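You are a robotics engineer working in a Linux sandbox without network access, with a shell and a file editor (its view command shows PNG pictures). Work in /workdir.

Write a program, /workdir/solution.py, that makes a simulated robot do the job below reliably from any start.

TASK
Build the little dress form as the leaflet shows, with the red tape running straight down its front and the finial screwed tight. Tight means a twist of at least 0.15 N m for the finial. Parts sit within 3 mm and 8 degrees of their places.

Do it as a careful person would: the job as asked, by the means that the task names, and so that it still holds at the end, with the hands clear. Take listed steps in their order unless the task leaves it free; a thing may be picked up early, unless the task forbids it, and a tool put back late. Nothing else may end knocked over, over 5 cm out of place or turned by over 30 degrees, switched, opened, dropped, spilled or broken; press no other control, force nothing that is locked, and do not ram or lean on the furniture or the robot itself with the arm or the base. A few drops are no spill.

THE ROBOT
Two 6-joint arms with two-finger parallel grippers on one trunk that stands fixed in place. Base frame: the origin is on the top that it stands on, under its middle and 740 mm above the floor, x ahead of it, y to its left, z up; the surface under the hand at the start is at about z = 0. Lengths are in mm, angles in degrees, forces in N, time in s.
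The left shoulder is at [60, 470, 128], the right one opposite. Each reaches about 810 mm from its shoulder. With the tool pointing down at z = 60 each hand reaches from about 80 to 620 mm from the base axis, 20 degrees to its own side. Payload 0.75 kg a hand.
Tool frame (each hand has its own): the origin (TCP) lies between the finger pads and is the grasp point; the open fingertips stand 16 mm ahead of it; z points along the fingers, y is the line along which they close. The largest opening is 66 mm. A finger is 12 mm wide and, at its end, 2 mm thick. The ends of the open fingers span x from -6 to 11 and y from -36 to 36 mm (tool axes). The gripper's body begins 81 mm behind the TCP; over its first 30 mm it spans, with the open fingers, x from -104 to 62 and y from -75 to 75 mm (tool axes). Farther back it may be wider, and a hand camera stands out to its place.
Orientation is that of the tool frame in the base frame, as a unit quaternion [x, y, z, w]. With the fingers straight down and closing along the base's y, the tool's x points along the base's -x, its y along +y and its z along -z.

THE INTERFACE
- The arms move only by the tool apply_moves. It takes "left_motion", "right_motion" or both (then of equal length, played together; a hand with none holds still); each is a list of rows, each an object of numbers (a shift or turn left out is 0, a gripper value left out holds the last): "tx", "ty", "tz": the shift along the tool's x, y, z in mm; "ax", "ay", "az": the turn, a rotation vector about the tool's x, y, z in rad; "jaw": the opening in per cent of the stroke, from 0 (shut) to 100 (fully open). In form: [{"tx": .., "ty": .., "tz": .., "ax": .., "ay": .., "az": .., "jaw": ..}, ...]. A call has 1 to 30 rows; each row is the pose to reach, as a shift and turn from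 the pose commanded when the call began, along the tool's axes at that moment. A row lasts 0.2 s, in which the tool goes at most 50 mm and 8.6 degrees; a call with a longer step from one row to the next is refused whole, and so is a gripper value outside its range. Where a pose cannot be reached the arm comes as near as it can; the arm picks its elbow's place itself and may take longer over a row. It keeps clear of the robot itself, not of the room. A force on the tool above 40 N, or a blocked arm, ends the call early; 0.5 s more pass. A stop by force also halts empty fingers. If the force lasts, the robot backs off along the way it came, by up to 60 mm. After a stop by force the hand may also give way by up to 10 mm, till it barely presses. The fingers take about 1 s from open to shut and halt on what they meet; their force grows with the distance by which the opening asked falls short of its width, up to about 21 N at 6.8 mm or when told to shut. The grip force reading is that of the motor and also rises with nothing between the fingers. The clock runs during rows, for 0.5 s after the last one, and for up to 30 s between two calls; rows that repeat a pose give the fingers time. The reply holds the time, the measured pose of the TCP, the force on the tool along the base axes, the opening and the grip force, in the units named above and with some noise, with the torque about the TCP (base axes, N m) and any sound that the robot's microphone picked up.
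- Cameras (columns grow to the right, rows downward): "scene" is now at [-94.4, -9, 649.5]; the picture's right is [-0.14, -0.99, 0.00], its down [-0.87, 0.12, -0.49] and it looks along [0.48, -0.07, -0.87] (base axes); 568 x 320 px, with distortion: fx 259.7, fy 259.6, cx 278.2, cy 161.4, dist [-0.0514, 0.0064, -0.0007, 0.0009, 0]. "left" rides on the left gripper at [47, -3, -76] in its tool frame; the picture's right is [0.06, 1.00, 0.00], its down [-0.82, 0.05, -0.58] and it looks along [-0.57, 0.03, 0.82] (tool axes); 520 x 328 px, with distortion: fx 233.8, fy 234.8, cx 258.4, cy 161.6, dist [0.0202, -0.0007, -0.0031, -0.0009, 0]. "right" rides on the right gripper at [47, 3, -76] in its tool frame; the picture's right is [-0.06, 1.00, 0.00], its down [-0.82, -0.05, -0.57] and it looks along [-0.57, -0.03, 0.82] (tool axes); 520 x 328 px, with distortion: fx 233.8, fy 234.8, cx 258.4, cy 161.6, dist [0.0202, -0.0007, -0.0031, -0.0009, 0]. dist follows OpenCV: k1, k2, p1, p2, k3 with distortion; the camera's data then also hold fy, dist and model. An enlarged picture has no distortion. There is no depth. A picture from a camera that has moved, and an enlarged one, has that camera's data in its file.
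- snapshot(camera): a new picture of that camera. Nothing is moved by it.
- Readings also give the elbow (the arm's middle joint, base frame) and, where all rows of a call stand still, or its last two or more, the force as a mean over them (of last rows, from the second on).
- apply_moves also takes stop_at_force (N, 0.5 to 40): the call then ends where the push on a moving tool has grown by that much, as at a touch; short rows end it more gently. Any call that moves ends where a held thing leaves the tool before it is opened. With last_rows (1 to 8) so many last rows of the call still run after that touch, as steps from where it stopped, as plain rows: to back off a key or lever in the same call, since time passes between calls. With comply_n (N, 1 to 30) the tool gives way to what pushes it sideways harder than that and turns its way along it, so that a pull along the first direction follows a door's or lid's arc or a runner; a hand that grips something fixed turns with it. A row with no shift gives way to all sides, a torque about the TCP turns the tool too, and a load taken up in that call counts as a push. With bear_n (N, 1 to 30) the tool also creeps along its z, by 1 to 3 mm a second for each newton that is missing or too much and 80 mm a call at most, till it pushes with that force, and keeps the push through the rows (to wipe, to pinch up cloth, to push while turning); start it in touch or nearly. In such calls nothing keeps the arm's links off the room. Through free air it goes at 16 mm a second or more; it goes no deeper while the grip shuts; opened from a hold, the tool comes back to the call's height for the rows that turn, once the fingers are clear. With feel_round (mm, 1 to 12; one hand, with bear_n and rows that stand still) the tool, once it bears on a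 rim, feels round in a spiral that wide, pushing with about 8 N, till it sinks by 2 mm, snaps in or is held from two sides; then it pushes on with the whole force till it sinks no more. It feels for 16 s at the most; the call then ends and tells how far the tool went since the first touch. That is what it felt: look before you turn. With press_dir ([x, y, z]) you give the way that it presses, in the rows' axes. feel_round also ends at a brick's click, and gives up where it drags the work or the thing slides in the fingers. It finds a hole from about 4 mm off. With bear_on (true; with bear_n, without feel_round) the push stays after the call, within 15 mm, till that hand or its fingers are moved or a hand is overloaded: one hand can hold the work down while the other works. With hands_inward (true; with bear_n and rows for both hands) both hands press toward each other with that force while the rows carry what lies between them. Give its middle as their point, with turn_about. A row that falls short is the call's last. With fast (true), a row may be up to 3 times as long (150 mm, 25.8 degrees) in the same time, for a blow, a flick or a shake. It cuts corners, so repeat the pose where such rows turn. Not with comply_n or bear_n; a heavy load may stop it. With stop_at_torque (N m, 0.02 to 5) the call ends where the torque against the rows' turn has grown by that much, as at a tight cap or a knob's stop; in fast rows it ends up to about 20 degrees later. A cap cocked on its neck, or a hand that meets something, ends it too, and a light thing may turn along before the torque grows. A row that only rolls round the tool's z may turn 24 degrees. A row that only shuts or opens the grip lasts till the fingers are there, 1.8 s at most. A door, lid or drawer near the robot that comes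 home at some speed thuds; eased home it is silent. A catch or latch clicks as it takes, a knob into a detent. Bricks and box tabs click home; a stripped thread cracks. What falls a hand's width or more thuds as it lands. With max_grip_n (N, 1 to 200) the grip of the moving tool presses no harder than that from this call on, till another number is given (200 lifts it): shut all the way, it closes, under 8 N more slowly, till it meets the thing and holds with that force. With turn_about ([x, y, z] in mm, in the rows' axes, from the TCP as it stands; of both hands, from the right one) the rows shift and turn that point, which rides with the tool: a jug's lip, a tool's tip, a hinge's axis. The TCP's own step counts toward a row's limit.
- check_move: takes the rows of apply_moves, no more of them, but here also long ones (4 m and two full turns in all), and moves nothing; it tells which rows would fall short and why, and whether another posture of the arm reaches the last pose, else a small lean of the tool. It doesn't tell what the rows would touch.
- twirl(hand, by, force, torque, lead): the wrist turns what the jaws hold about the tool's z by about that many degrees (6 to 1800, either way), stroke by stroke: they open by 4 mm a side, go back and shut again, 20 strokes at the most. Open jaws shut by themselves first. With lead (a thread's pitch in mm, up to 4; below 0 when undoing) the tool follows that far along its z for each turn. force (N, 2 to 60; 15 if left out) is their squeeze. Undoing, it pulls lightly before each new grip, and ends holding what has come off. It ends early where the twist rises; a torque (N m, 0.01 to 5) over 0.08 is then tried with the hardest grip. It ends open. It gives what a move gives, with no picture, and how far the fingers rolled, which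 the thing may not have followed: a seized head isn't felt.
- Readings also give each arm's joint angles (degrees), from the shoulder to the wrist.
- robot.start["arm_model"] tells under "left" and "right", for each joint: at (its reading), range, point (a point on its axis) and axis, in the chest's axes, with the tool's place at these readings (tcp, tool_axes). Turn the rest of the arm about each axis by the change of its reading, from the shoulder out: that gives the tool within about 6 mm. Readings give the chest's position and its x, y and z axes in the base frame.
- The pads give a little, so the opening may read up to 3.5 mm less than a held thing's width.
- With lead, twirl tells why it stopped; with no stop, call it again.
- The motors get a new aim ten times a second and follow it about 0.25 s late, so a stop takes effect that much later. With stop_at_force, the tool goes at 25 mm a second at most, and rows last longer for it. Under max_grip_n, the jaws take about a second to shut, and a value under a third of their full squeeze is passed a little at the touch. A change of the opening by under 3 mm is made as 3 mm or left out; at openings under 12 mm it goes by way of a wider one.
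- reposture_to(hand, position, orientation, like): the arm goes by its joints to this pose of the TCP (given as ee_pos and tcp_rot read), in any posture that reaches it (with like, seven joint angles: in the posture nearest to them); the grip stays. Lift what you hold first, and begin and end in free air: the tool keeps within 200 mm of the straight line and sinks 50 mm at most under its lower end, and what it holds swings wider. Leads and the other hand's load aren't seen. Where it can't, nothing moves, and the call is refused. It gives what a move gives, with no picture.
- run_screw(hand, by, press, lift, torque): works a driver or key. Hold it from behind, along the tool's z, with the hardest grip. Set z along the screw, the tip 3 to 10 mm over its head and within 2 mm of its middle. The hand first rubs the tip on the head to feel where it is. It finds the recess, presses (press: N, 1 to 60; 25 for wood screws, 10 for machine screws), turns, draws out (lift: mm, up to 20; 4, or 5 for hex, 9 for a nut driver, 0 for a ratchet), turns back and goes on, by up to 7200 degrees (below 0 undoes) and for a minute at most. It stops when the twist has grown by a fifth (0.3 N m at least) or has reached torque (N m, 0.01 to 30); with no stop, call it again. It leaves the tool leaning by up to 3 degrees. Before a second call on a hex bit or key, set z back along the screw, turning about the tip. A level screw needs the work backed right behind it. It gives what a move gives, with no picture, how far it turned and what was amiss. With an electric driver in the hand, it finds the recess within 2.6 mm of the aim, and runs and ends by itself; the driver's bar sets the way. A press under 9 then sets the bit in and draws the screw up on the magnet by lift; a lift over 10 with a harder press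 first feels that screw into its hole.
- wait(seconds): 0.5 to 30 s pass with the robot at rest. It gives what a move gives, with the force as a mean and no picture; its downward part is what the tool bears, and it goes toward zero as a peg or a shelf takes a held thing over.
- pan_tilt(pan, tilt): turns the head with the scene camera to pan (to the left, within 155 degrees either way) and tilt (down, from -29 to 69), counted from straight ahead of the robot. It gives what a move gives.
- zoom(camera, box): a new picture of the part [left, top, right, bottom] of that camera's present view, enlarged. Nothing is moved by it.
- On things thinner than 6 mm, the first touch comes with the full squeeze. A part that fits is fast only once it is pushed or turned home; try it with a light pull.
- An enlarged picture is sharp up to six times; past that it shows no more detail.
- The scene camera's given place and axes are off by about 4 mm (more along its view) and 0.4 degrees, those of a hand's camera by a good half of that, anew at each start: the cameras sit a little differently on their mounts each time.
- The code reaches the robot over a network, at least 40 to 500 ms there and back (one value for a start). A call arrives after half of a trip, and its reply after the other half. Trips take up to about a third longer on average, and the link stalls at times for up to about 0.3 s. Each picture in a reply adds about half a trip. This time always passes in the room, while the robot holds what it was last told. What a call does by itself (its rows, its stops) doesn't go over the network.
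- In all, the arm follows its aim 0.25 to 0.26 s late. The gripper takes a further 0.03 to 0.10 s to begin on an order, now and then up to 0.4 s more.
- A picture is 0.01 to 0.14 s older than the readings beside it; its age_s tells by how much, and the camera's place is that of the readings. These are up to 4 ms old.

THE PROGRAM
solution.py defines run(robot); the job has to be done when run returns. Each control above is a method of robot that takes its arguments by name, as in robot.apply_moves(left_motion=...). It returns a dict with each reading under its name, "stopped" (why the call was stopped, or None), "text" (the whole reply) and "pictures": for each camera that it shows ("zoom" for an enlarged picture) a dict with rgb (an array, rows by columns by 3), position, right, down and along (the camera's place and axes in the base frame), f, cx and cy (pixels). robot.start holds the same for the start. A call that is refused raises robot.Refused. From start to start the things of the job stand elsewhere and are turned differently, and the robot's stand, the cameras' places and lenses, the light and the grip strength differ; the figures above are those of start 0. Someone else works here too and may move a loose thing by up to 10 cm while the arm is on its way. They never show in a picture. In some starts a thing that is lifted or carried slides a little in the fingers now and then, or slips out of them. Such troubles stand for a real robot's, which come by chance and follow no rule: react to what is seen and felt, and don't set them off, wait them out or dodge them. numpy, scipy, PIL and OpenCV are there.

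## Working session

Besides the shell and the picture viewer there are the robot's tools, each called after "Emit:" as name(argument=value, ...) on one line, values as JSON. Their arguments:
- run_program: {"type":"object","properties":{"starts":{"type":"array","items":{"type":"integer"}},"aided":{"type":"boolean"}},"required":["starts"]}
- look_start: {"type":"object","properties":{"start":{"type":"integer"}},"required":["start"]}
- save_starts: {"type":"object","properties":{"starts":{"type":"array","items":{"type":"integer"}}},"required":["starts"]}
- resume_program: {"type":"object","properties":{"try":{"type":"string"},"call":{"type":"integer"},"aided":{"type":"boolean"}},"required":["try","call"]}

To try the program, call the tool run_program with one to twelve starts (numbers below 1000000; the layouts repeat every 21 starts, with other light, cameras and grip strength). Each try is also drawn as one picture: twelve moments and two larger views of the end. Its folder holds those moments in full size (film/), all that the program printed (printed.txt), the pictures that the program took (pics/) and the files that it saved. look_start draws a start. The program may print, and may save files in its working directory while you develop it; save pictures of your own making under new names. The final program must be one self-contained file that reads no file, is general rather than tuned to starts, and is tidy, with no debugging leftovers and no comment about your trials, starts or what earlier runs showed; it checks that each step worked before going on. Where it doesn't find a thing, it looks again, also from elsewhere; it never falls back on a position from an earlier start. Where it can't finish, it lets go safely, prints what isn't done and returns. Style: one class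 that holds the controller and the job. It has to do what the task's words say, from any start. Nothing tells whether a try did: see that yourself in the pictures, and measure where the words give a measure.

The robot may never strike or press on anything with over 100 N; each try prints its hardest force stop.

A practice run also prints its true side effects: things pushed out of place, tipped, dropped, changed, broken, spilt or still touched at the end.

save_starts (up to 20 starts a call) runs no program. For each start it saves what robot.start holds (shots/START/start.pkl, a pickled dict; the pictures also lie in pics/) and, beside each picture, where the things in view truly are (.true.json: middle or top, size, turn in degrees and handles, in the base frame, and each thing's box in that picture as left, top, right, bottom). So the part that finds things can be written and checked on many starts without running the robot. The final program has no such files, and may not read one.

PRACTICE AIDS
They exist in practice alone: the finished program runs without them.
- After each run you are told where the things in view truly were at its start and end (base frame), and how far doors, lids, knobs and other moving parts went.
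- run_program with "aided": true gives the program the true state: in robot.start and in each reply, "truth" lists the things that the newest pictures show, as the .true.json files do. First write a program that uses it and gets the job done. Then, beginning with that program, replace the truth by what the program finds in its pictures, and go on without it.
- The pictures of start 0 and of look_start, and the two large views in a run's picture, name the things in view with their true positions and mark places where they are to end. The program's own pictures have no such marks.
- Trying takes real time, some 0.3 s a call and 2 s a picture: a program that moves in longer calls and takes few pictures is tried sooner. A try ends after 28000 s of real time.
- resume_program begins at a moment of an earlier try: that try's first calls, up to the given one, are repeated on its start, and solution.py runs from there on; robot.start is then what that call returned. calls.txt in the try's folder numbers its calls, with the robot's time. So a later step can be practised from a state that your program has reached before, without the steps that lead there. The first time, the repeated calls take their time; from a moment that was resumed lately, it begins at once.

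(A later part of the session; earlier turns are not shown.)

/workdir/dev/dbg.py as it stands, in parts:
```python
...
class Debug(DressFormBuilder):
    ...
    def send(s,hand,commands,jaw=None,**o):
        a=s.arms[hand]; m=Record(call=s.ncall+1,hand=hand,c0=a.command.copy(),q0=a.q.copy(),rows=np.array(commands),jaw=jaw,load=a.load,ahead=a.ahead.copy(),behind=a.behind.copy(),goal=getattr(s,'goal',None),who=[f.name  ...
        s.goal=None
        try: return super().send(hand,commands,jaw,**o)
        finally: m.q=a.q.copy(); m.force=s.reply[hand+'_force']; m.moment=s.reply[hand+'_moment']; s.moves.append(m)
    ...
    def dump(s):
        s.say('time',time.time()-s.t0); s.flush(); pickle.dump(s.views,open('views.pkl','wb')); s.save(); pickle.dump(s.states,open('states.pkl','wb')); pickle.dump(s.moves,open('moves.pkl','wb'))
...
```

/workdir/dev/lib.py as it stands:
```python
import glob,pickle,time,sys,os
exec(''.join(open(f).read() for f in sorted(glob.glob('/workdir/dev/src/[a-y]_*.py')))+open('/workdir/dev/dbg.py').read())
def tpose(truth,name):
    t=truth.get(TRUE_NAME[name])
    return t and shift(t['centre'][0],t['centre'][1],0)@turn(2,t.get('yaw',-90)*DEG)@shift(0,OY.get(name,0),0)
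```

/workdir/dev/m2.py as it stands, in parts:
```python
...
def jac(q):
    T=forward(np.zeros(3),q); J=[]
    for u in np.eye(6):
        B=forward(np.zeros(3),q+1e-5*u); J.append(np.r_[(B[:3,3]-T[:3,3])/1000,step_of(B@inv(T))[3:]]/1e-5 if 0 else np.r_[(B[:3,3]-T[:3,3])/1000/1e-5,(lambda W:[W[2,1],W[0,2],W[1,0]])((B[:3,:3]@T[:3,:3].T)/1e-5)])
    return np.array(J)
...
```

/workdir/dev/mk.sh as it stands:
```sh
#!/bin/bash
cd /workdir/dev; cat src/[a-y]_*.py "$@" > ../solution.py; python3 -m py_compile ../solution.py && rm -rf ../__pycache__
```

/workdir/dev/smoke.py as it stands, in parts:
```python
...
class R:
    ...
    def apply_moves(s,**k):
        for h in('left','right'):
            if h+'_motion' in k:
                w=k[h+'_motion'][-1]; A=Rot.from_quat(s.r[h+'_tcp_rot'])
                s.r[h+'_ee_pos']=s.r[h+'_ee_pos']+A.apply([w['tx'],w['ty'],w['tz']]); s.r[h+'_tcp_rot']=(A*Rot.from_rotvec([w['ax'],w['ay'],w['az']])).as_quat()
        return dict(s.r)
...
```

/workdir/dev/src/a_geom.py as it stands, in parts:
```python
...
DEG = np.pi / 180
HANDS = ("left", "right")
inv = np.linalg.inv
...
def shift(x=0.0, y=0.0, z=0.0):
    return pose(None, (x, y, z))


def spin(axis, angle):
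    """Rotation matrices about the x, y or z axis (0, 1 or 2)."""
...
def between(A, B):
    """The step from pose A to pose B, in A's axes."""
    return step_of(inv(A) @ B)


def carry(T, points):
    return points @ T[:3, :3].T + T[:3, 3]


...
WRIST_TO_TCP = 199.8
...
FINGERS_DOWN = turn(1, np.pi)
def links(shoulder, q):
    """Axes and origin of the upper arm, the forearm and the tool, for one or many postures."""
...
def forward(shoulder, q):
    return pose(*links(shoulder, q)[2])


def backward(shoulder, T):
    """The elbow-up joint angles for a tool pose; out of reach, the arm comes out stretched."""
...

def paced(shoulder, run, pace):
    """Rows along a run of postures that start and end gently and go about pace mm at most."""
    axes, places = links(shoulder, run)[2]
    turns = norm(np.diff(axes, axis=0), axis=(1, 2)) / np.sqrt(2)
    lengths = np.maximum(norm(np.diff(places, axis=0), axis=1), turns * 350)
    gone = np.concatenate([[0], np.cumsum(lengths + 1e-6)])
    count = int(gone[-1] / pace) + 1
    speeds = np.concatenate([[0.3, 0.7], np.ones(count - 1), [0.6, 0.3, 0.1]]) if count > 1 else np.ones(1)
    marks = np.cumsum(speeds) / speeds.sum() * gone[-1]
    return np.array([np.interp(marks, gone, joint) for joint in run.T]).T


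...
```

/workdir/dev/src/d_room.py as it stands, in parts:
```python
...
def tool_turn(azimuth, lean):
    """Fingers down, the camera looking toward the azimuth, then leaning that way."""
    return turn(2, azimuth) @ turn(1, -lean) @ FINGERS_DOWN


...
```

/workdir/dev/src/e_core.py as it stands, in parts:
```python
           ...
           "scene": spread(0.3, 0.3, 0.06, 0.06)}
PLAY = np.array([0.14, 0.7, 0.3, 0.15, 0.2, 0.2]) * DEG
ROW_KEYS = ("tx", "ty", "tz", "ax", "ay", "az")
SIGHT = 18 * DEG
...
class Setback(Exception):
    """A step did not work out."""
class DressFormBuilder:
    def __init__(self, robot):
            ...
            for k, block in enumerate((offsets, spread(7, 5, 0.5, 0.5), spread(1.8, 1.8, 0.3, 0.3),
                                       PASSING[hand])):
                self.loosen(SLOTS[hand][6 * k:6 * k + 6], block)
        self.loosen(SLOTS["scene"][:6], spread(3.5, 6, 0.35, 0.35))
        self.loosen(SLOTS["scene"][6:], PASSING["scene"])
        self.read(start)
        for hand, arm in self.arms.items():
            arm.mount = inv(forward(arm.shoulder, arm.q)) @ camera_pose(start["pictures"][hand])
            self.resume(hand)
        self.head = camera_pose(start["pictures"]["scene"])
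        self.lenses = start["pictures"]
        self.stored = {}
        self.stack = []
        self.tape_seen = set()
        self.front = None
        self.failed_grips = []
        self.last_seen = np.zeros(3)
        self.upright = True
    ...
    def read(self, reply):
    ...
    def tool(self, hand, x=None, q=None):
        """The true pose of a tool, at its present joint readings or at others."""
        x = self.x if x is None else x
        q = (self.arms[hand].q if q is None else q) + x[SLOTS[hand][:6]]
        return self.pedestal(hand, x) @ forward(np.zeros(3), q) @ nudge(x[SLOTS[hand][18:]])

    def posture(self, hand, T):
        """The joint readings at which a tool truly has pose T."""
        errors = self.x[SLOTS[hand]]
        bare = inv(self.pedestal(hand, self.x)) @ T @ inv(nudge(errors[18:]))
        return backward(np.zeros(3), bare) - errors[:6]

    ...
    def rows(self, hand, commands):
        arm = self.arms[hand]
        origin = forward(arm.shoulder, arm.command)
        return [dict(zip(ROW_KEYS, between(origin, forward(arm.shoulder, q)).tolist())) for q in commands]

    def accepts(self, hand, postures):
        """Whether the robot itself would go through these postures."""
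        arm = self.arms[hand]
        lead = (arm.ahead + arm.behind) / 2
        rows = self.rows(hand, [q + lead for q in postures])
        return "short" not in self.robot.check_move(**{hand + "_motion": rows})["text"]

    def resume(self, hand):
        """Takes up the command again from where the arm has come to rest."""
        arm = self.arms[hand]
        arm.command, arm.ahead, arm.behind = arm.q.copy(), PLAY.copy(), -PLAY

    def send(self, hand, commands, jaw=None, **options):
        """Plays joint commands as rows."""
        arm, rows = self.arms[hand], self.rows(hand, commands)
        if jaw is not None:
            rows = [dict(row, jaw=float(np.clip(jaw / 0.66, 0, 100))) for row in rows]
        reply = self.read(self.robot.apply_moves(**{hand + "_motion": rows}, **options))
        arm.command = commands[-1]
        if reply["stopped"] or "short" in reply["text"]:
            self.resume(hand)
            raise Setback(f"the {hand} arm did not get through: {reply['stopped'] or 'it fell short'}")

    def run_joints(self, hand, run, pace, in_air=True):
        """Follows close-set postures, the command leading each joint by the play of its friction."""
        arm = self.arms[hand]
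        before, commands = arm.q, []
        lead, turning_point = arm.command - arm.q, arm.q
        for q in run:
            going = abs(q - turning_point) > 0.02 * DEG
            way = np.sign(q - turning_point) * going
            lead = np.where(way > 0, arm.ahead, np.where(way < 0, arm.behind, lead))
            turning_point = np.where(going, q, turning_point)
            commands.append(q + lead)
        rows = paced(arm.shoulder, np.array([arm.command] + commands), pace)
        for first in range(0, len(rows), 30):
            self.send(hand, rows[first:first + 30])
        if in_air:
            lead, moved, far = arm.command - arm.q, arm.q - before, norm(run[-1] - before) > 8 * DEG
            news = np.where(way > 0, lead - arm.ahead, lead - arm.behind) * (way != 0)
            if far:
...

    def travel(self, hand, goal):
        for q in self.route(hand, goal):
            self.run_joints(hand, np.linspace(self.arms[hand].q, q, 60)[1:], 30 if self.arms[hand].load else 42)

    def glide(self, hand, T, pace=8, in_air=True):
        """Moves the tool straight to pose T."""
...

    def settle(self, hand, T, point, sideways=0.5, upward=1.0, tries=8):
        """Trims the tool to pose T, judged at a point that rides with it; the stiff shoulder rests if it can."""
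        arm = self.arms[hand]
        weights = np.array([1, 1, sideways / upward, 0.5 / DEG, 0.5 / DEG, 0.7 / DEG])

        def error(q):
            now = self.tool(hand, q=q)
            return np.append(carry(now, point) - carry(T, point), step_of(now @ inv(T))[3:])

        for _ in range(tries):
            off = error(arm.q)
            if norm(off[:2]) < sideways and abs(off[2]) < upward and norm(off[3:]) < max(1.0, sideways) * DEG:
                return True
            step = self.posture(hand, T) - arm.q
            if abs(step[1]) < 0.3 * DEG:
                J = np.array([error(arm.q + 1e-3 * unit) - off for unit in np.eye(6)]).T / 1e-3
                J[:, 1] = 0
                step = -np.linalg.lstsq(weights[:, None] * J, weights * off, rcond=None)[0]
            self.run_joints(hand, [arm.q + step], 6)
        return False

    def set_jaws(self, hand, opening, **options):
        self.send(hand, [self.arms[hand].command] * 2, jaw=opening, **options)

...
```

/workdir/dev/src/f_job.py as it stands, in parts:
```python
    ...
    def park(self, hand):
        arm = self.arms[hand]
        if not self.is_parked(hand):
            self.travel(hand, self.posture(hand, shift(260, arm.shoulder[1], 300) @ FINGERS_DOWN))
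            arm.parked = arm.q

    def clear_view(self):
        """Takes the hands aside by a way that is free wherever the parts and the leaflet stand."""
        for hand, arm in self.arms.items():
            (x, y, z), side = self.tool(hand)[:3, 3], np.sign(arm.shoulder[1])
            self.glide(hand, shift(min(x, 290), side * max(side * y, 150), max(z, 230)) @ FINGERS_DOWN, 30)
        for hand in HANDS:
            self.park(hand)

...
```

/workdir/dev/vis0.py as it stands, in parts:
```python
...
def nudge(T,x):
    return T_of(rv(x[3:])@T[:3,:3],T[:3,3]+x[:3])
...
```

```bash
cd /workdir/dev; cat > e11.py <<'E'
def work(s):
    h='right'; a=s.arms[h]; L=[]
    s.glide(h,shift(180,-30,180)@FINGERS_DOWN,20)
    v=np.array([1,-1,1,1,-1,1.]); P=np.array([.14,1.15,.35,.15,.2,.2])*DEG
    c=a.command.copy()
    s.send(h,[c+v*P*2*(1-k/13)*(-1)**k for k in range(14) for _ in (0,1)])
    def do(tag,rows,**o):
        r=s.read(s.robot.apply_moves(right_motion=rows,**o))
        L.append((tag,rows,a.q.copy(),r['right_ee_pos'],r.get('right_mean force',r['right_force']),r['right_moment'],r['time_s'],r['right_tcp_rot'],r['right_joint angles']))
    for ax,ds in (('tx',(.1,.3,.45,.6,1.1)),('ty',(.1,.2,.3,.45)),('az',(.1*DEG,.3*DEG,.6*DEG)),('ax',(.05*DEG,.1*DEG,.2*DEG))):
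        for d in ds:
            for k in range(12): do('%s%.2f'%(ax,d/(DEG if ax[0]=='a' else 1)),[{ax:d*(-1)**k}]*4)
    for k in range(40): do('ramp',[{'ty':0.05*(1 if k<10 or k>=30 else -1)}]*4)
    pickle.dump(L,open('L.pkl','wb'))
E
./mk.sh dbg.py e11.py
cat > m7.py <<'E'
from m2 import *
L=pickle.load(open(f'../runs/{sys.argv[1]}/L.pkl','rb'))
for tag in dict.fromkeys(l[0] for l in L):
    P=np.array([l[3] for l in L if l[0]==tag])-L[0][3]; F=np.array([l[4] for l in L if l[0]==tag]); J=np.array([l[8] for l in L if l[0]==tag])-L[0][8]
    print(tag)
    for n,v in (('Fx',F[:,0]),('Fy',F[:,1]),('x',P[:,0]),('y',P[:,1]),('q5',J[:,6])): 
        if np.ptp(v)>0.11: print('  ',n.ljust(2),' '.join('%4.1f'%x for x in v))
E
```

```text
(no output)
```

Emit:
run_program(starts=[0], aided=true)

```text
start 0: the program ran to its end; ended at 317 s after 222 calls; force stops 0; side effects: none; picture: runs/030_start0/film.png
truly, at the start (base frame, mm): turned column middle [98.0, 118.0, 32.0], turned 6.0 degrees; hem plate middle [25.0, -260.0, 14.0], turned 99.0 degrees; hip section middle [240.0, 124.0, 30.0], turned 7.0 degrees; waist section middle [247.0, -175.0, 26.0], turned 16.0 degrees; bust section middle [216.0, 306.0, 25.0], turned -85.0 degrees; shoulder section middle [116.0, -304.0, 33.0], turned -76.0 degrees; neck piece middle [21.0, -84.0, 9.0], turned -30.0 degrees; neck cap middle [41.0, 171.0, 5.0], turned 60.0 degrees; finial middle [103.0, 314.0, 15.0], turned 65.0 degrees; iron foot middle [180.0, 0.0, 17.0], turned -90.0 degrees; leaflet middle [483.0, 284.0, 133.0], turned -93.0 degrees
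truly, at the end (base frame, mm): turned column middle [98.0, 118.0, 32.0], turned 6.0 degrees; hem plate middle [25.0, -260.0, 14.0], turned 99.0 degrees; hip section middle [240.0, 124.0, 30.0], turned 7.0 degrees; waist section middle [247.0, -175.0, 26.0], turned 16.0 degrees; bust section middle [216.0, 306.0, 25.0], turned -85.0 degrees; shoulder section middle [116.0, -304.0, 33.0], turned -76.0 degrees; neck piece middle [21.0, -84.0, 9.0], turned -30.0 degrees; neck cap middle [41.0, 171.0, 5.0], turned 60.0 degrees; finial middle [103.0, 314.0, 15.0], turned 65.0 degrees; iron foot middle [180.0, 0.0, 17.0], turned -90.0 degrees; leaflet middle [483.0, 284.0, 133.0], turned -93.0 degrees
```

```bash
cd /workdir/dev; python3 m7.py 030_start0
```

```text
tx0.10
   Fx -0.8 -1.1 -0.8 -0.4  0.2 -0.1  0.7  0.7  0.8  0.9  0.7  0.6
   Fy -2.2 -3.3 -3.6 -1.3  1.0  1.4  2.0  2.0  1.9  1.8  1.9  1.7
tx0.30
   Fx -0.1  0.0 -0.1 -0.6 -0.5 -1.7 -1.7  0.7  0.6 -0.6 -0.5 -0.7
   Fy -0.6 -0.8 -0.7 -3.1 -2.8 -5.6 -5.9  2.5  3.1 -1.9 -2.0 -2.0
   y   0.0  0.0  0.0  0.0  0.0 -0.2 -0.2 -0.2 -0.2 -0.2 -0.2 -0.2
tx0.45
   Fx -0.3 -0.6 -0.4 -0.2 -0.2 -0.2 -0.4  0.1 -0.2 -0.4 -0.5 -0.6
   Fy -1.9 -2.1 -1.6 -1.7 -1.8 -1.6 -1.6 -1.9 -1.8 -1.8 -1.5 -2.0
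tx0.60
   Fx -0.6 -0.8 -0.5 -0.6 -0.2  0.0  0.5 -0.1 -1.0 -1.3 -1.3 -1.2
   Fy -1.9 -1.9 -1.7 -2.0 -1.6  0.2  0.7  0.6 -3.8 -4.7 -4.8 -4.8
tx1.10
   Fx -1.3 -1.4  1.1 -0.7 -0.9 -1.3 -0.9 -1.5 -0.2  0.5  0.9 -0.6
   Fy -4.6 -4.5  2.7 -2.0 -4.1 -4.7 -3.8 -4.7  0.0  2.5  2.6 -2.1
   x   0.0  0.0  0.0  0.0 -0.1  0.0 -0.5 -0.5 -0.5 -0.5 -0.5 -0.5
ty0.10
   Fx -1.7 -0.5 -0.7 -1.1 -0.8 -1.2 -1.3 -1.4 -1.1 -1.1 -1.0 -1.0
   Fy -4.9 -2.3 -2.3 -2.8 -2.7 -2.6 -2.5 -4.8 -3.1 -2.7 -2.7 -2.8
ty0.20
   Fx -1.1 -0.8 -1.4 -1.2 -1.1 -0.9 -1.1 -1.2 -1.5 -0.8 -0.6 -0.7
   Fy -2.8 -2.3 -2.7 -2.7 -2.8 -2.9 -2.6 -2.9 -2.6 -2.4 -2.7 -2.1
ty0.30
   Fx -0.8 -0.8 -0.7 -0.7 -1.4 -1.3 -1.8 -0.9 -1.0 -0.8 -1.3 -1.3
   Fy -2.1 -2.4 -2.5 -2.4 -4.9 -5.0 -6.2 -4.0 -3.9 -3.7 -4.0 -4.1
   y  -0.1 -0.1 -0.1 -0.1 -0.1 -0.1  0.2  0.2  0.2  0.2  0.2  0.2
ty0.45
   Fx -1.1 -1.2 -0.9 -1.0 -1.0 -0.1 -0.2 -0.5 -0.4 -0.6 -0.6  0.6
   Fy -3.9 -3.9 -4.0 -3.9 -4.1  0.3 -1.5 -1.4 -1.6 -1.5 -1.6  2.5
az0.10
   Fx  0.0 -0.1 -0.2 -0.2 -0.3  0.3  0.4 -0.1  0.1  0.1 -0.3  0.0
   Fy  1.6  0.2  0.2  0.1  0.6  0.9  0.9  0.7  0.8  1.1  0.7  0.5
az0.30
   Fx  0.1  0.1  0.6  0.8  0.8 -0.2  0.3  1.0  0.9  0.9  0.8  0.8
   Fy  0.9  1.0  2.9  3.3  3.1 -1.1  2.6  3.1  3.1  3.3  3.3  3.2
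az0.60
   Fx  1.6  1.1  0.8 -0.5  1.0 -0.4 -0.0 -0.7 -0.3  0.2 -0.2 -0.9
   Fy  3.3  4.8  3.3 -2.2  2.7 -1.7 -1.9 -2.5 -1.6  0.1 -1.9 -2.8
   x   0.0 -0.5  0.0 -0.5 -0.1 -0.2  0.1 -0.4  0.0 -0.5 -0.2 -0.6
   y   0.1  0.3  0.2  0.3  0.2  0.2  0.1  0.3  0.2  0.3  0.2  0.4
   q5  0.4  0.0  0.5  0.1  0.6  0.3  0.3 -0.1  0.4  0.1  0.7  0.3
ax0.05
   Fx -0.7  0.6  0.3 -0.9  0.3  0.2  0.1  0.1  0.1  0.5  0.4  0.4
   Fy -2.7  1.8  2.2 -1.7  1.9  1.9  1.9  1.8  1.7  1.9  2.0  1.9
ax0.10
   Fx  0.1  0.3  0.1  0.2 -0.2  0.0  0.1  0.1  0.0 -0.2  0.0 -0.2
   Fy  1.7  2.2  1.9  1.8  1.8  1.8  2.0  1.6  1.8  1.6  1.5  1.5
ax0.20
   Fx -0.1  0.3  0.3  0.8  0.5  0.5  0.3  0.9  0.4  0.8  0.5  0.5
   Fy  1.9  1.8  2.1  2.3  2.0  2.0  1.9  2.3  2.1  2.4  2.4  2.0
ramp
   Fx  0.2  0.4  0.8 -0.8 -0.7 -0.4 -0.1 -0.6 -0.1 -0.1  0.0 -0.1 -0.9 -1.5 -1.5 -0.9 -0.3 -0.7 -0.9 -0.8 -0.9  0.3  0.5  0.5  0.8  0.3  0.3  0.5  0.9  0.5  0.1  0.7  0.3  0.3  0.2  0.1  0.1 -0.2  0.3  0.6
   Fy  2.0  2.2  2.2 -2.3 -2.7 -0.3 -0.1 -2.5 -0.4  0.1 -0.2 -0.2 -2.5 -4.8 -5.1 -3.1 -2.7 -2.5 -2.8 -3.0 -2.9  2.1  2.1  1.9  2.4  2.5  2.2  2.1  2.1  2.2  2.3  2.2  2.4  2.1  2.2  1.3  1.7  1.8  1.7  2.4
```

```bash
cd /workdir/dev; cat > e11.py <<'E'
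def work(s):
    L=[]; s.clear_view()
    v=np.array([1,-1,1,1,-1,1.])*DEG*np.array([1,2.5,2,1.5,1.5,2])
    for h in HANDS:
        a=s.arms[h]; sg=np.sign(a.shoulder[1])
        for y,z in ((270,140),(140,140),(0,140),(0,250)):
            s.glide(h,shift(190,sg*y,z)@FINGERS_DOWN,30); c=a.command.copy()
            for k in range(9):
                g=c+v*(-1)**k
                s.send(h,[(a.command+g)/2,g]); r=s.reply
                L.append((h,y,z,(-1)**k,a.command-a.q,r[h+'_force']))
        s.park(h)
    pickle.dump(L,open('L.pkl','wb'))
E
./mk.sh dbg.py e11.py
cat > m8.py <<'E'
from m2 import *
for d in sorted(glob.glob(f'../runs/{sys.argv[1]}_*/L.pkl')):
  L=pickle.load(open(d,'rb')); print(d)
  for key in dict.fromkeys(l[:3] for l in L):
    A=np.array([l[4] for l in L if l[:3]==key and l[3]>0][1:])/DEG; B=np.array([l[4] for l in L if l[:3]==key and l[3]<0])/DEG
    print(str(key).ljust(20),'p',abs(A.mean(0)-B.mean(0))/2,'mid',(A.mean(0)+B.mean(0))/2,'sd',np.sqrt((A.var(0,ddof=1)+B.var(0,ddof=1))/2))
E
```

```text
(no output)
```

Emit:
run_program(starts=[0,3,8,12], aided=true)

```text
start 0: the program ran to its end; ended at 112 s after 86 calls; force stops 0; side effects: none; picture: runs/031_start0/film.png
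truly, at the start (base frame, mm): turned column middle [98.0, 118.0, 32.0], turned 6.0 degrees; hem plate middle [25.0, -260.0, 14.0], turned 99.0 degrees; hip section middle [240.0, 124.0, 30.0], turned 7.0 degrees; waist section middle [247.0, -175.0, 26.0], turned 16.0 degrees; bust section middle [216.0, 306.0, 25.0], turned -85.0 degrees; shoulder section middle [116.0, -304.0, 33.0], turned -76.0 degrees; neck piece middle [21.0, -84.0, 9.0], turned -30.0 degrees; neck cap middle [41.0, 171.0, 5.0], turned 60.0 degrees; finial middle [103.0, 314.0, 15.0], turned 65.0 degrees; iron foot middle [180.0, 0.0, 17.0], turned -90.0 degrees; leaflet middle [483.0, 284.0, 133.0], turned -93.0 degrees
truly, at the end (base frame, mm): turned column middle [98.0, 118.0, 32.0], turned 6.0 degrees; hem plate middle [25.0, -260.0, 14.0], turned 99.0 degrees; hip section middle [240.0, 124.0, 30.0], turned 7.0 degrees; waist section middle [247.0, -175.0, 26.0], turned 16.0 degrees; bust section middle [216.0, 306.0, 25.0], turned -85.0 degrees; shoulder section middle [116.0, -304.0, 33.0], turned -76.0 degrees; neck piece middle [21.0, -84.0, 9.0], turned -30.0 degrees; neck cap middle [41.0, 171.0, 5.0], turned 60.0 degrees; finial middle [103.0, 314.0, 15.0], turned 65.0 degrees; leaflet middle [483.0, 284.0, 133.0], turned -93.0 degrees

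start 3: the program ran to its end; ended at 112 s after 86 calls; force stops 0; side effects: none; picture: runs/031_start3/film.png
truly, at the start (base frame, mm): turned column middle [247.0, 211.0, 32.0], turned -164.0 degrees; hem plate middle [3.0, -173.0, 14.0], turned 78.0 degrees; hip section middle [345.0, -90.0, 30.0], turned 148.0 degrees; waist section middle [138.0, -238.0, 26.0], turned 137.0 degrees; bust section middle [124.0, 134.0, 25.0], turned -21.0 degrees; shoulder section middle [351.0, -385.0, 33.0], turned 94.0 degrees; neck piece middle [73.0, -327.0, 9.0], turned -179.0 degrees; neck cap middle [341.0, 68.0, 5.0], turned 111.0 degrees; finial middle [61.0, 289.0, 15.0], turned -166.0 degrees; leaflet middle [498.0, 201.0, 133.0], turned -85.0 degrees; iron foot middle [180.0, -50.0, 17.0], turned -90.0 degrees
truly, at the end (base frame, mm): turned column middle [247.0, 211.0, 32.0], turned -164.0 degrees; hem plate middle [3.0, -173.0, 14.0], turned 78.0 degrees; hip section middle [345.0, -90.0, 30.0], turned 148.0 degrees; waist section middle [138.0, -238.0, 26.0], turned 137.0 degrees; bust section middle [124.0, 134.0, 25.0], turned -21.0 degrees; shoulder section middle [351.0, -385.0, 33.0], turned 94.0 degrees; neck piece middle [73.0, -327.0, 9.0], turned -179.0 degrees; neck cap middle [341.0, 68.0, 5.0], turned 111.0 degrees; finial middle [61.0, 289.0, 15.0], turned -166.0 degrees; leaflet middle [498.0, 201.0, 133.0], turned -85.0 degrees

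start 8: the program ran to its end; ended at 127 s after 86 calls; force stops 0; side effects: none; picture: runs/031_start8/film.png
truly, at the start (base frame, mm): turned column middle [156.0, 282.0, 32.0], turned 134.0 degrees; hem plate middle [39.0, -305.0, 14.0], turned -56.0 degrees; hip section middle [333.0, 61.0, 30.0], turned 169.0 degrees; waist section middle [142.0, -201.0, 26.0], turned 124.0 degrees; bust section middle [273.0, 188.0, 25.0], turned -99.0 degrees; shoulder section middle [342.0, -396.0, 33.0], turned 112.0 degrees; neck piece middle [307.0, -145.0, 9.0], turned -41.0 degrees; neck cap middle [3.0, 249.0, 5.0], turned 60.0 degrees; finial middle [175.0, 119.0, 15.0], turned -148.0 degrees; iron foot middle [180.0, -50.0, 17.0], turned -90.0 degrees; leaflet middle [509.0, 116.0, 133.0], turned -88.0 degrees
truly, at the end (base frame, mm): turned column middle [156.0, 282.0, 32.0], turned 134.0 degrees; hem plate middle [39.0, -305.0, 14.0], turned -56.0 degrees; hip section middle [333.0, 61.0, 30.0], turned 169.0 degrees; waist section middle [142.0, -201.0, 26.0], turned 124.0 degrees; bust section middle [273.0, 188.0, 25.0], turned -99.0 degrees; shoulder section middle [342.0, -396.0, 33.0], turned 112.0 degrees; neck piece middle [307.0, -145.0, 9.0], turned -41.0 degrees; neck cap middle [3.0, 249.0, 5.0], turned 60.0 degrees; finial middle [175.0, 119.0, 15.0], turned -148.0 degrees

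start 12: the program ran to its end; ended at 125 s after 86 calls; force stops 0; side effects: none; picture: runs/031_start12/film.png
truly, at the start (base frame, mm): turned column middle [137.0, 330.0, 32.0], turned -140.0 degrees; hem plate middle [174.0, -370.0, 14.0], turned -1.0 degrees; hip section middle [134.0, 186.0, 30.0], turned -16.0 degrees; waist section middle [65.0, -285.0, 26.0], turned -147.0 degrees; bust section middle [202.0, 96.0, 25.0], turned 162.0 degrees; shoulder section middle [236.0, -223.0, 33.0], turned -134.0 degrees; neck piece middle [66.0, -128.0, 9.0], turned 13.0 degrees; neck cap middle [10.0, 113.0, 5.0], turned -137.0 degrees; finial middle [43.0, 290.0, 15.0], turned -40.0 degrees; leaflet middle [489.0, 156.0, 133.0], turned -89.0 degrees
truly, at the end (base frame, mm): turned column middle [137.0, 330.0, 32.0], turned -140.0 degrees; hem plate middle [174.0, -370.0, 14.0], turned -1.0 degrees; hip section middle [134.0, 186.0, 30.0], turned -16.0 degrees; waist section middle [65.0, -285.0, 26.0], turned -147.0 degrees; bust section middle [202.0, 96.0, 25.0], turned 162.0 degrees; shoulder section middle [236.0, -223.0, 33.0], turned -134.0 degrees; neck piece middle [66.0, -128.0, 9.0], turned 13.0 degrees; neck cap middle [10.0, 113.0, 5.0], turned -137.0 degrees; finial middle [43.0, 290.0, 15.0], turned -40.0 degrees; leaflet middle [489.0, 156.0, 133.0], turned -89.0 degrees
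```

```bash
cd /workdir/dev; python3 m8.py 031
```

```text
../runs/031_start0/L.pkl
('left', 270, 140)   p [0.2  0.81 0.53 0.18 0.32 0.19] mid [ 0.35 -0.37 -0.08 -0.66 -0.16  0.65] sd [0.15 0.11 0.12 0.14 0.13 0.25]
('left', 140, 140)   p [0.12 1.   0.57 0.19 0.35 0.06] mid [ 0.08 -0.81  0.03 -0.65 -0.14  0.28] sd [0.17 0.23 0.24 0.1  0.15 0.21]
('left', 0, 140)     p [0.18 1.22 0.61 0.15 0.39 0.3 ] mid [ 0.13 -1.14 -0.14 -0.65 -0.17  0.38] sd [0.09 0.2  0.41 0.05 0.33 0.13]
('left', 0, 250)     p [0.13 1.14 0.42 0.18 0.23 0.31] mid [ 0.21 -1.65  0.66 -0.65 -0.56  0.15] sd [0.07 0.27 0.5  0.09 0.22 0.16]
('right', 270, 140)  p [0.25 0.74 0.5  0.14 0.33 0.48] mid [ 0.23  0.67 -0.18 -0.28  0.    0.27] sd [0.11 0.15 0.09 0.12 0.11 0.16]
('right', 140, 140)  p [0.26 0.93 0.49 0.14 0.31 0.31] mid [ 0.06  0.34 -0.2   0.   -0.06  0.06] sd [0.06 0.12 0.2  0.11 0.14 0.15]
('right', 0, 140)    p [0.15 1.21 0.61 0.21 0.35 0.2 ] mid [-0.11 -0.2  -0.14  0.15  0.05 -0.09] sd [0.06 0.11 0.19 0.04 0.1  0.18]
('right', 0, 250)    p [0.13 1.16 0.48 0.14 0.32 0.21] mid [-0.16 -0.35  0.    0.15 -0.03 -0.09] sd [0.08 0.16 0.4  0.08 0.25 0.17]
../runs/031_start12/L.pkl
('left', 270, 140)   p [0.29 0.8  0.57 0.15 0.34 0.44] mid [ 0.28 -0.28 -0.07 -0.53 -0.06  0.46] sd [0.2  0.17 0.13 0.17 0.1  0.25]
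('left', 140, 140)   p [0.21 0.88 0.54 0.19 0.29 0.22] mid [ 0.14 -0.65 -0.01 -0.52 -0.09  0.3 ] sd [0.13 0.11 0.11 0.11 0.17 0.16]
('left', 0, 140)     p [0.13 1.19 0.61 0.22 0.29 0.21] mid [ 0.16 -1.15  0.12 -0.57 -0.33  0.21] sd [0.09 0.25 0.44 0.09 0.35 0.1 ]
('left', 0, 250)     p [0.16 1.03 0.32 0.21 0.14 0.19] mid [ 0.33 -1.25  0.34 -0.57 -0.46  0.07] sd [0.07 0.39 0.67 0.07 0.45 0.14]
('right', 270, 140)  p [0.23 0.88 0.56 0.19 0.3  0.24] mid [-0.36 -0.27 -0.11  0.8   0.03 -0.61] sd [0.11 0.11 0.08 0.09 0.08 0.11]
('right', 140, 140)  p [0.15 1.1  0.57 0.25 0.36 0.19] mid [-0.3  -0.54 -0.36  0.9   0.   -0.55] sd [0.15 0.1  0.12 0.15 0.11 0.21]
('right', 0, 140)    p [0.16 1.28 0.46 0.22 0.25 0.17] mid [-0.3  -1.22 -0.14  0.99 -0.08 -0.39] sd [0.06 0.11 0.2  0.11 0.14 0.16]
('right', 0, 250)    p [0.15 1.24 0.47 0.16 0.22 0.22] mid [-0.45 -1.24 -0.07  0.97 -0.11 -0.18] sd [0.09 0.18 0.38 0.06 0.22 0.15]
../runs/031_start3/L.pkl
('left', 270, 140)   p [0.21 0.8  0.52 0.22 0.3  0.21] mid [ 0.19 -0.05 -0.07 -0.38  0.01  0.4 ] sd [0.14 0.13 0.12 0.09 0.16 0.16]
('left', 140, 140)   p [0.16 0.94 0.56 0.2  0.32 0.23] mid [ 0.16 -0.34 -0.14 -0.52  0.01  0.35] sd [0.07 0.11 0.12 0.11 0.13 0.14]
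('left', 0, 140)     p [0.18 1.2  0.61 0.13 0.42 0.23] mid [ 0.14 -1.    0.11 -0.67 -0.16  0.2 ] sd [0.09 0.18 0.28 0.07 0.14 0.2 ]
('left', 0, 250)     p [0.13 1.17 0.54 0.3  0.35 0.26] mid [ 0.15 -0.85  0.01 -0.66 -0.19 -0.01] sd [0.13 0.21 0.38 0.12 0.27 0.1 ]
('right', 270, 140)  p [0.15 0.75 0.46 0.23 0.3  0.32] mid [-0.08  0.43 -0.28  0.02  0.21 -0.08] sd [0.1  0.11 0.14 0.1  0.1  0.16]
('right', 140, 140)  p [0.14 0.94 0.47 0.17 0.22 0.12] mid [-0.2   0.18 -0.31  0.33  0.22 -0.3 ] sd [0.12 0.11 0.11 0.11 0.17 0.14]
('right', 0, 140)    p [0.12 1.15 0.5  0.24 0.31 0.28] mid [-0.19 -0.47  0.08  0.51 -0.04 -0.15] sd [0.09 0.19 0.29 0.16 0.18 0.14]
('right', 0, 250)    p [0.15 1.19 0.43 0.09 0.21 0.16] mid [-0.29 -0.68  0.56  0.49 -0.35 -0.13] sd [0.1  0.34 0.75 0.13 0.57 0.11]
../runs/031_start8/L.pkl
('left', 270, 140)   p [0.17 0.82 0.5  0.26 0.27 0.28] mid [ 0.2  -0.16 -0.07 -0.31 -0.03  0.21] sd [0.2  0.22 0.19 0.09 0.08 0.2 ]
('left', 140, 140)   p [0.19 1.09 0.54 0.24 0.31 0.36] mid [ 0.2  -0.49 -0.1  -0.54 -0.05  0.33] sd [0.08 0.09 0.06 0.13 0.08 0.18]
('left', 0, 140)     p [0.13 1.28 0.5  0.16 0.34 0.16] mid [ 0.14 -1.14  0.17 -0.48 -0.15  0.19] sd [0.09 0.18 0.27 0.14 0.19 0.23]
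('left', 0, 250)     p [0.17 1.14 0.28 0.18 0.14 0.25] mid [ 0.22 -1.2   0.3  -0.43 -0.32  0.09] sd [0.13 0.2  0.38 0.13 0.24 0.11]
('right', 270, 140)  p [0.17 0.84 0.54 0.29 0.34 0.21] mid [ 0.1   0.47 -0.25 -0.08  0.14  0.01] sd [0.15 0.13 0.12 0.11 0.08 0.23]
('right', 140, 140)  p [0.12 0.95 0.49 0.32 0.32 0.16] mid [-0.03  0.11 -0.15  0.17  0.13 -0.13] sd [0.18 0.08 0.17 0.13 0.14 0.26]
('right', 0, 140)    p [0.14 1.22 0.46 0.18 0.3  0.24] mid [-0.07 -0.33 -0.07  0.23 -0.06 -0.13] sd [0.06 0.09 0.22 0.08 0.26 0.2 ]
('right', 0, 250)    p [0.15 1.17 0.4  0.26 0.27 0.25] mid [-0.2  -0.58  0.4   0.25 -0.28 -0.11] sd [0.11 0.42 0.75 0.09 0.51 0.24]
```

```bash
cd /workdir/dev; cat > m9.py <<'E'
from m2 import *
from scipy.optimize import least_squares
D=[]; keys={}
for d in sorted(glob.glob('../runs/026_*/moves.pkl')+glob.glob('../runs/031_*/moves.pkl')):
    M=pickle.load(open(d,'rb')); last={}; seg={'left':0,'right':0}
    for m in M:
        if m.hand in last and abs(last[m.hand]-m.c0).max()>1e-9: seg[m.hand]+=1
        last[m.hand]=m.rows[-1]
        if not ('travel' in m.who or '031' in d) or seg[m.hand]: continue
        R=np.vstack([m.c0,m.rows]); way=np.zeros(6)
        for j in range(6):
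            s=np.sign(R[-1,j]-R[-2,j]); k=len(R)-1
            while k>0 and np.sign(R[k,j]-R[k-1,j])==s: k-=1
            if abs(R[-1,j]-R[k,j])>[1,3.2,2,1.2,1.5,1.2][j]*DEG: way[j]=s
        if abs(m.rows[-1]-m.q).max()<5*DEG: D.append((keys.setdefault((d,m.hand),len(keys)),m.rows[-1],m.q,way,m.load is not None))
print(len(D),len(keys))
K=np.array([d[0] for d in D]); C=np.array([d[1] for d in D]); Q=np.array([d[2] for d in D]); W=np.array([d[3] for d in D]); Ld=np.array([d[4] for d in D])
z=np.zeros(3)
A=np.array([[(backward(z,nudge(u*[1,1,1,DEG,DEG,DEG]*1e-3)@forward(z,c))-c)/1e-3 for u in np.eye(6)] for c in C])/DEG  # n,E,joint
(U,_),(F,e),(T,t)=links(z,Q); w=t-WRIST_TO_TCP*T[...,2]
rad=np.c_[np.cos(Q[:,0]),np.sin(Q[:,0]),0*Q[:,0]]
xe=(e*rad).sum(1)/300; xw=((w-e)*rad).sum(1)/300; xt=((t-w)*rad).sum(1)/200
def tq(axis): return (np.cross(T[...,2],[0,0,-1])*axis).sum(1)
t3=tq(F[...,2]); t4=tq(F[...,1])
def res(p,full=False):
    E=p[20:].reshape(-1,6); lead=(C-Q)/DEG+np.einsum('ne,nej->nj',E[K],A)
    sag=np.c_[0*xe,p[6]*xe+p[7]*xw+p[8]*xt,p[9]*xw+p[10]*xt,p[11]*t3,p[12]*t4,0*xe]
    play=p[:6]+abs(sag)*p[13]
    r=(lead+sag-W*play)
    if full: return r
    return np.r_[(r*abs(W)/np.maximum(1,0.8/np.sin(Q[:,2:3]-11*DEG))).ravel(),(E/[3,3,3,1,1,1]*.1).ravel(),p[14:20],(p[13]-0.5)*0.3]
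p0=np.zeros(20+6*len(keys)); p0[:14]=[.16,.5,.3,.2,.3,.2,.8,.6,.2,.3,.1,.1,.1,.5]
s=least_squares(res,p0,loss='soft_l1',f_scale=0.3); p=s.x
print(p[:14]); print(np.sqrt(np.diag(inv(s.jac.T@s.jac)))[:14]*.17); print(p[20:].reshape(-1,6))
r=res(p,True)
for j in range(6): print(j,(W[:,j]!=0).sum(),r[W[:,j]!=0,j].std().round(2),'load',r[(W[:,j]!=0)&Ld,j].mean().round(2))
E
python3 m9.py
```

```text
516 16
[ 0.17  0.45  0.31  0.17  0.28  0.23  1.01  0.77  0.35  0.38 -0.02  0.25  0.14  0.53]
[0.01 0.04 0.02 0.01 0.01 0.01 0.03 0.02 0.08 0.02 0.07 0.07 0.07 0.03]
[[ 1.53 -0.29 -0.07 -0.09 -0.66  0.08]
 [ 0.69  0.72 -0.16  1.38 -0.6  -0.02]
 [ 1.66 -0.53  0.5  -0.26 -0.58 -0.05]
 [ 1.7   0.25  0.13  0.01 -0.96  0.04]
 [ 1.1  -0.77 -0.33 -0.55 -0.76  0.05]
 [ 1.12  1.36 -0.93  1.06 -0.77  0.02]
 [ 2.4  -1.26 -0.6  -0.64 -0.67 -0.1 ]
 [-0.06  1.62 -0.68  1.34 -0.6  -0.09]
 [ 1.12 -0.4   0.99  0.   -0.68  0.07]
 [ 0.32  0.58 -0.14  1.3  -0.49  0.01]
 [ 1.2  -0.67  0.42 -0.28 -0.68 -0.02]
 [ 1.67  0.01  0.11  0.03 -0.98  0.04]
 [ 1.05 -0.96 -0.27 -0.56 -0.79  0.06]
 [ 0.53  1.7  -1.07  1.19 -0.8  -0.02]
 [ 1.28 -0.88  0.09 -0.45 -0.64 -0.04]
 [-0.01  1.36 -0.85  1.27 -0.63 -0.11]]
0 491 0.13 load -0.01
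1 462 0.19 load -0.06
2 500 0.28 load 0.04
3 449 0.12 load 0.05
4 463 0.21 load -0.08
5 496 0.2 load -0.0
```

```bash
cd /workdir/dev; rm -rf src_old2; cp -r src src_old2; python3 - <<'E'
import re
p='src/a_geom.py'; s=open(p).read()
s=s.replace('''def paced(''','''def droop(q):
    """How far gravity draws each soft joint from its command."""
    _, (fore, elbow), (tool, _) = links(np.zeros(3), q)
    upper, lower, hand = np.array([elbow / 300, fore[:, 2], tool[:, 2]]) @ spin(2, q[0])[:, 0]
    _, pitch, roll = np.cross(tool[:, 2], (0, 0, -1)) @ fore
    return np.array([0, upper + 0.77 * lower + 0.35 * hand, 0.38 * lower, 0.2 * roll, 0.14 * pitch, 0]) * DEG


def play(q):
    """How far a command has to pull at each joint before friction lets it follow."""
    return np.array([0.17, 0.45, 0.31, 0.17, 0.28, 0.23]) * DEG + 0.53 * abs(droop(q))


def paced(''')
open(p,'w').write(s)
p='src/e_core.py'; s=open(p).read()
s=s.replace('PLAY = np.array([0.14, 0.7, 0.3, 0.15, 0.2, 0.2]) * DEG\n','STIRRED = np.array([0.04, 0.12, 0.15, 0.12, 0.12, 0.12]) * DEG\n')
s=s.replace('''            self.resume(hand)
        self.head''','''            arm.command = arm.q
        self.head''')
a=s.index('    def accepts('); b=s.index('    def travel(')
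s=s[:a]+'''    def accepts(self, hand, postures):
        """Whether the robot itself would go through these postures."""
        rows = self.rows(hand, [q - droop(q) for q in postures])
        return "short" not in self.robot.check_move(**{hand + "_motion": rows})["text"]

    def send(self, hand, commands, jaw=None, **options):
        """Plays joint commands as rows."""
        arm, rows = self.arms[hand], self.rows(hand, commands)
        if jaw is not None:
            rows = [dict(row, jaw=float(np.clip(jaw / 0.66, 0, 100))) for row in rows]
        reply = self.read(self.robot.apply_moves(**{hand + "_motion": rows}, **options))
        arm.command = commands[-1]
        if reply["stopped"] or "short" in reply["text"]:
            arm.command = arm.q
            raise Setback(f"the {hand} arm did not get through: {reply['stopped'] or 'it fell short'}")

    def pull(self, hand):
        """How far the command and gravity pull at each joint."""
        arm = self.arms[hand]
        return arm.command + droop(arm.q) - arm.q

    def revise_command(self, hand, moved):
        """Corrects the believed command, which no reading tells, by where the joints came to rest."""
        arm, pull = self.arms[hand], self.pull(hand)
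        limit = play(arm.q)
        true = np.where(abs(moved) > STIRRED, np.sign(moved) * limit, np.clip(pull, -limit, limit))
        arm.command = arm.command + 0.4 * np.clip(true - pull, -0.8 * DEG, 0.8 * DEG)

    def run_joints(self, hand, run, pace, in_air=True):
        """Follows close-set postures, the command leading each joint by its droop and play."""
        arm, pull, commands = self.arms[hand], self.pull(hand), []
        last, moved = arm.q, np.zeros(6)
        for q in run:
            step = np.where(abs(q - last) > 0.04 * DEG, q - last, 0)
            last, moved = last + step, np.where(step * moved < 0, 0, moved) + step
            pull = np.where(moved, np.sign(moved) * play(q), pull)
            commands.append(q - droop(q) + pull)
        rows = paced(arm.shoulder, np.array([arm.command] + commands), pace)
        for first in range(0, len(rows), 30):
            self.send(hand, rows[first:first + 30])
        if in_air:
            self.revise_command(hand, np.where(abs(moved) > 0.3 * DEG, moved, 0))

'''+s[b:]
a=s.index('    def settle('); b=s.index('    def set_jaws(')
s=s[:a]+'''    def trim(self, hand, point, goal, in_air=True):
        """Shifts the command so that a point of the tool comes nearest to the goal; gives what is left.

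        Small turns are not carried out reliably, so there is none. The shift is chosen by its
        mean outcome under the joints' play and the scatter of the motors' aim.
        """
        arm, draw = self.arms[hand], self.random.normal
        now, aim, limit = carry(self.tool(hand), point), forward(arm.shoulder, arm.command), play(arm.q)
        effect = np.array([carry(self.tool(hand, q=arm.q + 1e-3 * unit), point) - now for unit in np.eye(6)]) / 1e-3
        drive = np.array([backward(arm.shoulder, shift(*-0.5 * unit) @ aim) - arm.command for unit in np.eye(3)]) / -0.5
        pulls = self.pull(hand) + draw(0, 0.35, (60, 3)) @ drive + draw(0, 0.03 * DEG, (60, 6))
        pulls = np.vstack([pulls, 2 * self.pull(hand) - pulls])
        best = goal - now
        for width in (2, 0.7, 0.2):
            shifts = best + draw(0, width, (150, 3))
            pulled = pulls + (shifts @ drive)[:, None]
            miss = now + (pulled - np.clip(pulled, -limit, limit)) @ effect - goal
            best = shifts[np.square(miss * [1, 1, 0.4]).sum((1, 2)).argmin()]
        before = arm.q
        self.send(hand, [backward(arm.shoulder, shift(*share * best) @ aim) for share in (0.6, 1)])
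        if in_air:
            self.revise_command(hand, arm.q - before)
        return carry(self.tool(hand), point) - goal

'''+s[b:]
open(p,'w').write(s)
E
cat > e11.py <<'E'
def work(s):
    L=[]; s.clear_view()
    for h in HANDS[s.reply['left_ee_pos'][0]>305:][:1]:
        a=s.arms[h]; sg=np.sign(a.shoulder[1])
        for z,lean,below in ((100,0,65),(150,0,60),(200,0,55),(250,0,50),(275,20,18)):
            T=shift(185,0,z)@tool_turn(-sg*75*DEG,lean*DEG) if lean else shift(185,0,z)@FINGERS_DOWN
            point=carry(inv(T),T[:3,3]-[0,0,below]); goal=carry(T,point)
            s.run_joints(h,np.linspace(a.q,s.posture(h,shift(z=15)@T),40)[1:],30)
            for k in range(5):
                s.glide(h,shift(z=5)@T,5); R=[carry(s.tool(h),point)-goal-[0,0,5]]
                for rise in (4,2.7,1.4,0.1,-1.2,-2.5,-3.8):
                    R.append(s.trim(h,point,goal+[0,0,rise],rise>1))
                tilt=between(T,s.tool(h))[3:]/DEG
                s.glide(h,shift(z=8)@T,5); R.append(carry(s.tool(h),point)-goal-[0,0,8])
                L.append((h,z,np.array(R),tilt))
    pickle.dump(L,open('L.pkl','wb'))
E
./mk.sh dbg.py e11.py
cat > m10.py <<'E'
from m2 import *
L=sum([pickle.load(open(d,'rb')) for d in sorted(glob.glob(f'../runs/{sys.argv[1]}_*/L.pkl'))],[])
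for z in dict.fromkeys(l[1] for l in L):
    R=np.array([l[2] for l in L if l[1]==z]); print(z,len(R),{l[0] for l in L},'tilt',np.sqrt(np.mean([l[3]**2 for l in L if l[1]==z],0)))
    for i in range(3): print('  ','xyz'[i],'mean',R[:,:,i].mean(0),'rms',np.sqrt((R[:,:,i]**2).mean(0)))
    rises=np.array([5,4,2.7,1.4,0.1,-1.2,-2.5,-3.8]); X=[]
    for r in R:
        h=r[:8,2]+rises; k=np.argmax(h<0); u=h[k-1]/(h[k-1]-h[k]); X.append(r[k-1,:2]*(1-u)+r[k,:2]*u)
    X=np.array(X); print('   at entry',np.sqrt((X**2).mean(0)),'within .4:',(abs(X).max(1)<.4).mean())
E
```

```text
(no output)
```

Emit:
run_program(starts=[0,3], aided=true)

```text
start 0: the program ran to its end; ended at 0 s after 0 calls; force stops 0; side effects: none; picture: runs/032_start0/film.png
truly, at the start (base frame, mm): turned column middle [98.0, 118.0, 32.0], turned 6.0 degrees; hem plate middle [25.0, -260.0, 14.0], turned 99.0 degrees; hip section middle [240.0, 124.0, 30.0], turned 7.0 degrees; waist section middle [247.0, -175.0, 26.0], turned 16.0 degrees; bust section middle [216.0, 306.0, 25.0], turned -85.0 degrees; shoulder section middle [116.0, -304.0, 33.0], turned -76.0 degrees; neck piece middle [21.0, -84.0, 9.0], turned -30.0 degrees; neck cap middle [41.0, 171.0, 5.0], turned 60.0 degrees; finial middle [103.0, 314.0, 15.0], turned 65.0 degrees; iron foot middle [180.0, 0.0, 17.0], turned -90.0 degrees; leaflet middle [483.0, 284.0, 133.0], turned -93.0 degrees
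truly, at the end (base frame, mm): turned column middle [98.0, 118.0, 32.0], turned 6.0 degrees; hem plate middle [25.0, -260.0, 14.0], turned 99.0 degrees; hip section middle [240.0, 124.0, 30.0], turned 7.0 degrees; waist section middle [247.0, -175.0, 26.0], turned 16.0 degrees; bust section middle [216.0, 306.0, 25.0], turned -85.0 degrees; shoulder section middle [116.0, -304.0, 33.0], turned -76.0 degrees; neck piece middle [21.0, -84.0, 9.0], turned -30.0 degrees; neck cap middle [41.0, 171.0, 5.0], turned 60.0 degrees; finial middle [103.0, 314.0, 15.0], turned 65.0 degrees; iron foot middle [180.0, 0.0, 17.0], turned -90.0 degrees; leaflet middle [483.0, 284.0, 133.0], turned -93.0 degrees
                                                                                                                        ^^^^^^^
AttributeError: 'types.SimpleNamespace' object has no attribute 'ahead'

start 3: the program ran to its end; ended at 0 s after 0 calls; force stops 0; side effects: none; picture: runs/032_start3/film.png
truly, at the start (base frame, mm): turned column middle [247.0, 211.0, 32.0], turned -164.0 degrees; hem plate middle [3.0, -173.0, 14.0], turned 78.0 degrees; hip section middle [345.0, -90.0, 30.0], turned 148.0 degrees; waist section middle [138.0, -238.0, 26.0], turned 137.0 degrees; bust section middle [124.0, 134.0, 25.0], turned -21.0 degrees; shoulder section middle [351.0, -385.0, 33.0], turned 94.0 degrees; neck piece middle [73.0, -327.0, 9.0], turned -179.0 degrees; neck cap middle [341.0, 68.0, 5.0], turned 111.0 degrees; finial middle [61.0, 289.0, 15.0], turned -166.0 degrees; leaflet middle [498.0, 201.0, 133.0], turned -85.0 degrees; iron foot middle [180.0, -50.0, 17.0], turned -90.0 degrees
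truly, at the end (base frame, mm): turned column middle [247.0, 211.0, 32.0], turned -164.0 degrees; hem plate middle [3.0, -173.0, 14.0], turned 78.0 degrees; hip section middle [345.0, -90.0, 30.0], turned 148.0 degrees; waist section middle [138.0, -238.0, 26.0], turned 137.0 degrees; bust section middle [124.0, 134.0, 25.0], turned -21.0 degrees; shoulder section middle [351.0, -385.0, 33.0], turned 94.0 degrees; neck piece middle [73.0, -327.0, 9.0], turned -179.0 degrees; neck cap middle [341.0, 68.0, 5.0], turned 111.0 degrees; finial middle [61.0, 289.0, 15.0], turned -166.0 degrees; leaflet middle [498.0, 201.0, 133.0], turned -85.0 degrees; iron foot middle [180.0, -50.0, 17.0], turned -90.0 degrees
                                                                                                                        ^^^^^^^
AttributeError: 'types.SimpleNamespace' object has no attribute 'ahead'
```

```bash
cd /workdir/dev; python3 m10.py 032; tail -3 ../runs/032_start0/log.txt
```

```text
AttributeError: 'types.SimpleNamespace' object has no attribute 'ahead'

[0] time 0.011967897415161133
```

```bash
cd /workdir/dev; sed -i 's/ahead=a.ahead.copy(),behind=a.behind.copy(),//' dbg.py; ./mk.sh dbg.py e11.py; cat smoke.py
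```

```text
"""kinematic stand-in for the robot that replays still pictures: catches plain errors only"""
import pickle,sys,os,json,glob,numpy as np,cv2,runpy
from scipy.spatial.transform import Rotation as Rot
st=int(sys.argv[1]); S=pickle.load(open(f'/workdir/shots/{st}/start.pkl','rb'))
tr=[]
for f in glob.glob(f'/workdir/shots/{st}/pics/*.true.json'):
    t=json.load(open(f)); tr+=t if isinstance(t,list) else t.get('things',[])
S['truth']=tr
class R:
    start=S; Refused=Exception
    def __init__(s): s.r=dict(S)
    def apply_moves(s,**k):
        for h in('left','right'):
            if h+'_motion' in k:
                w=k[h+'_motion'][-1]; A=Rot.from_quat(s.r[h+'_tcp_rot'])
                s.r[h+'_ee_pos']=s.r[h+'_ee_pos']+A.apply([w['tx'],w['ty'],w['tz']]); s.r[h+'_tcp_rot']=(A*Rot.from_rotvec([w['ax'],w['ay'],w['az']])).as_quat()
        return dict(s.r)
    def pan_tilt(s,**k): return dict(s.r)
    def wait(s,**k): return dict(s.r)
    def snapshot(s,camera): return {'pictures':{camera:S['pictures'][camera]}}
    def zoom(s,camera,box): return {'pictures':{'zoom':S['pictures'][camera]}}
os.makedirs('/tmp/smoke',exist_ok=True); os.chdir('/tmp/smoke')
runpy.run_path('/workdir/solution.py')['run'](R())
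```

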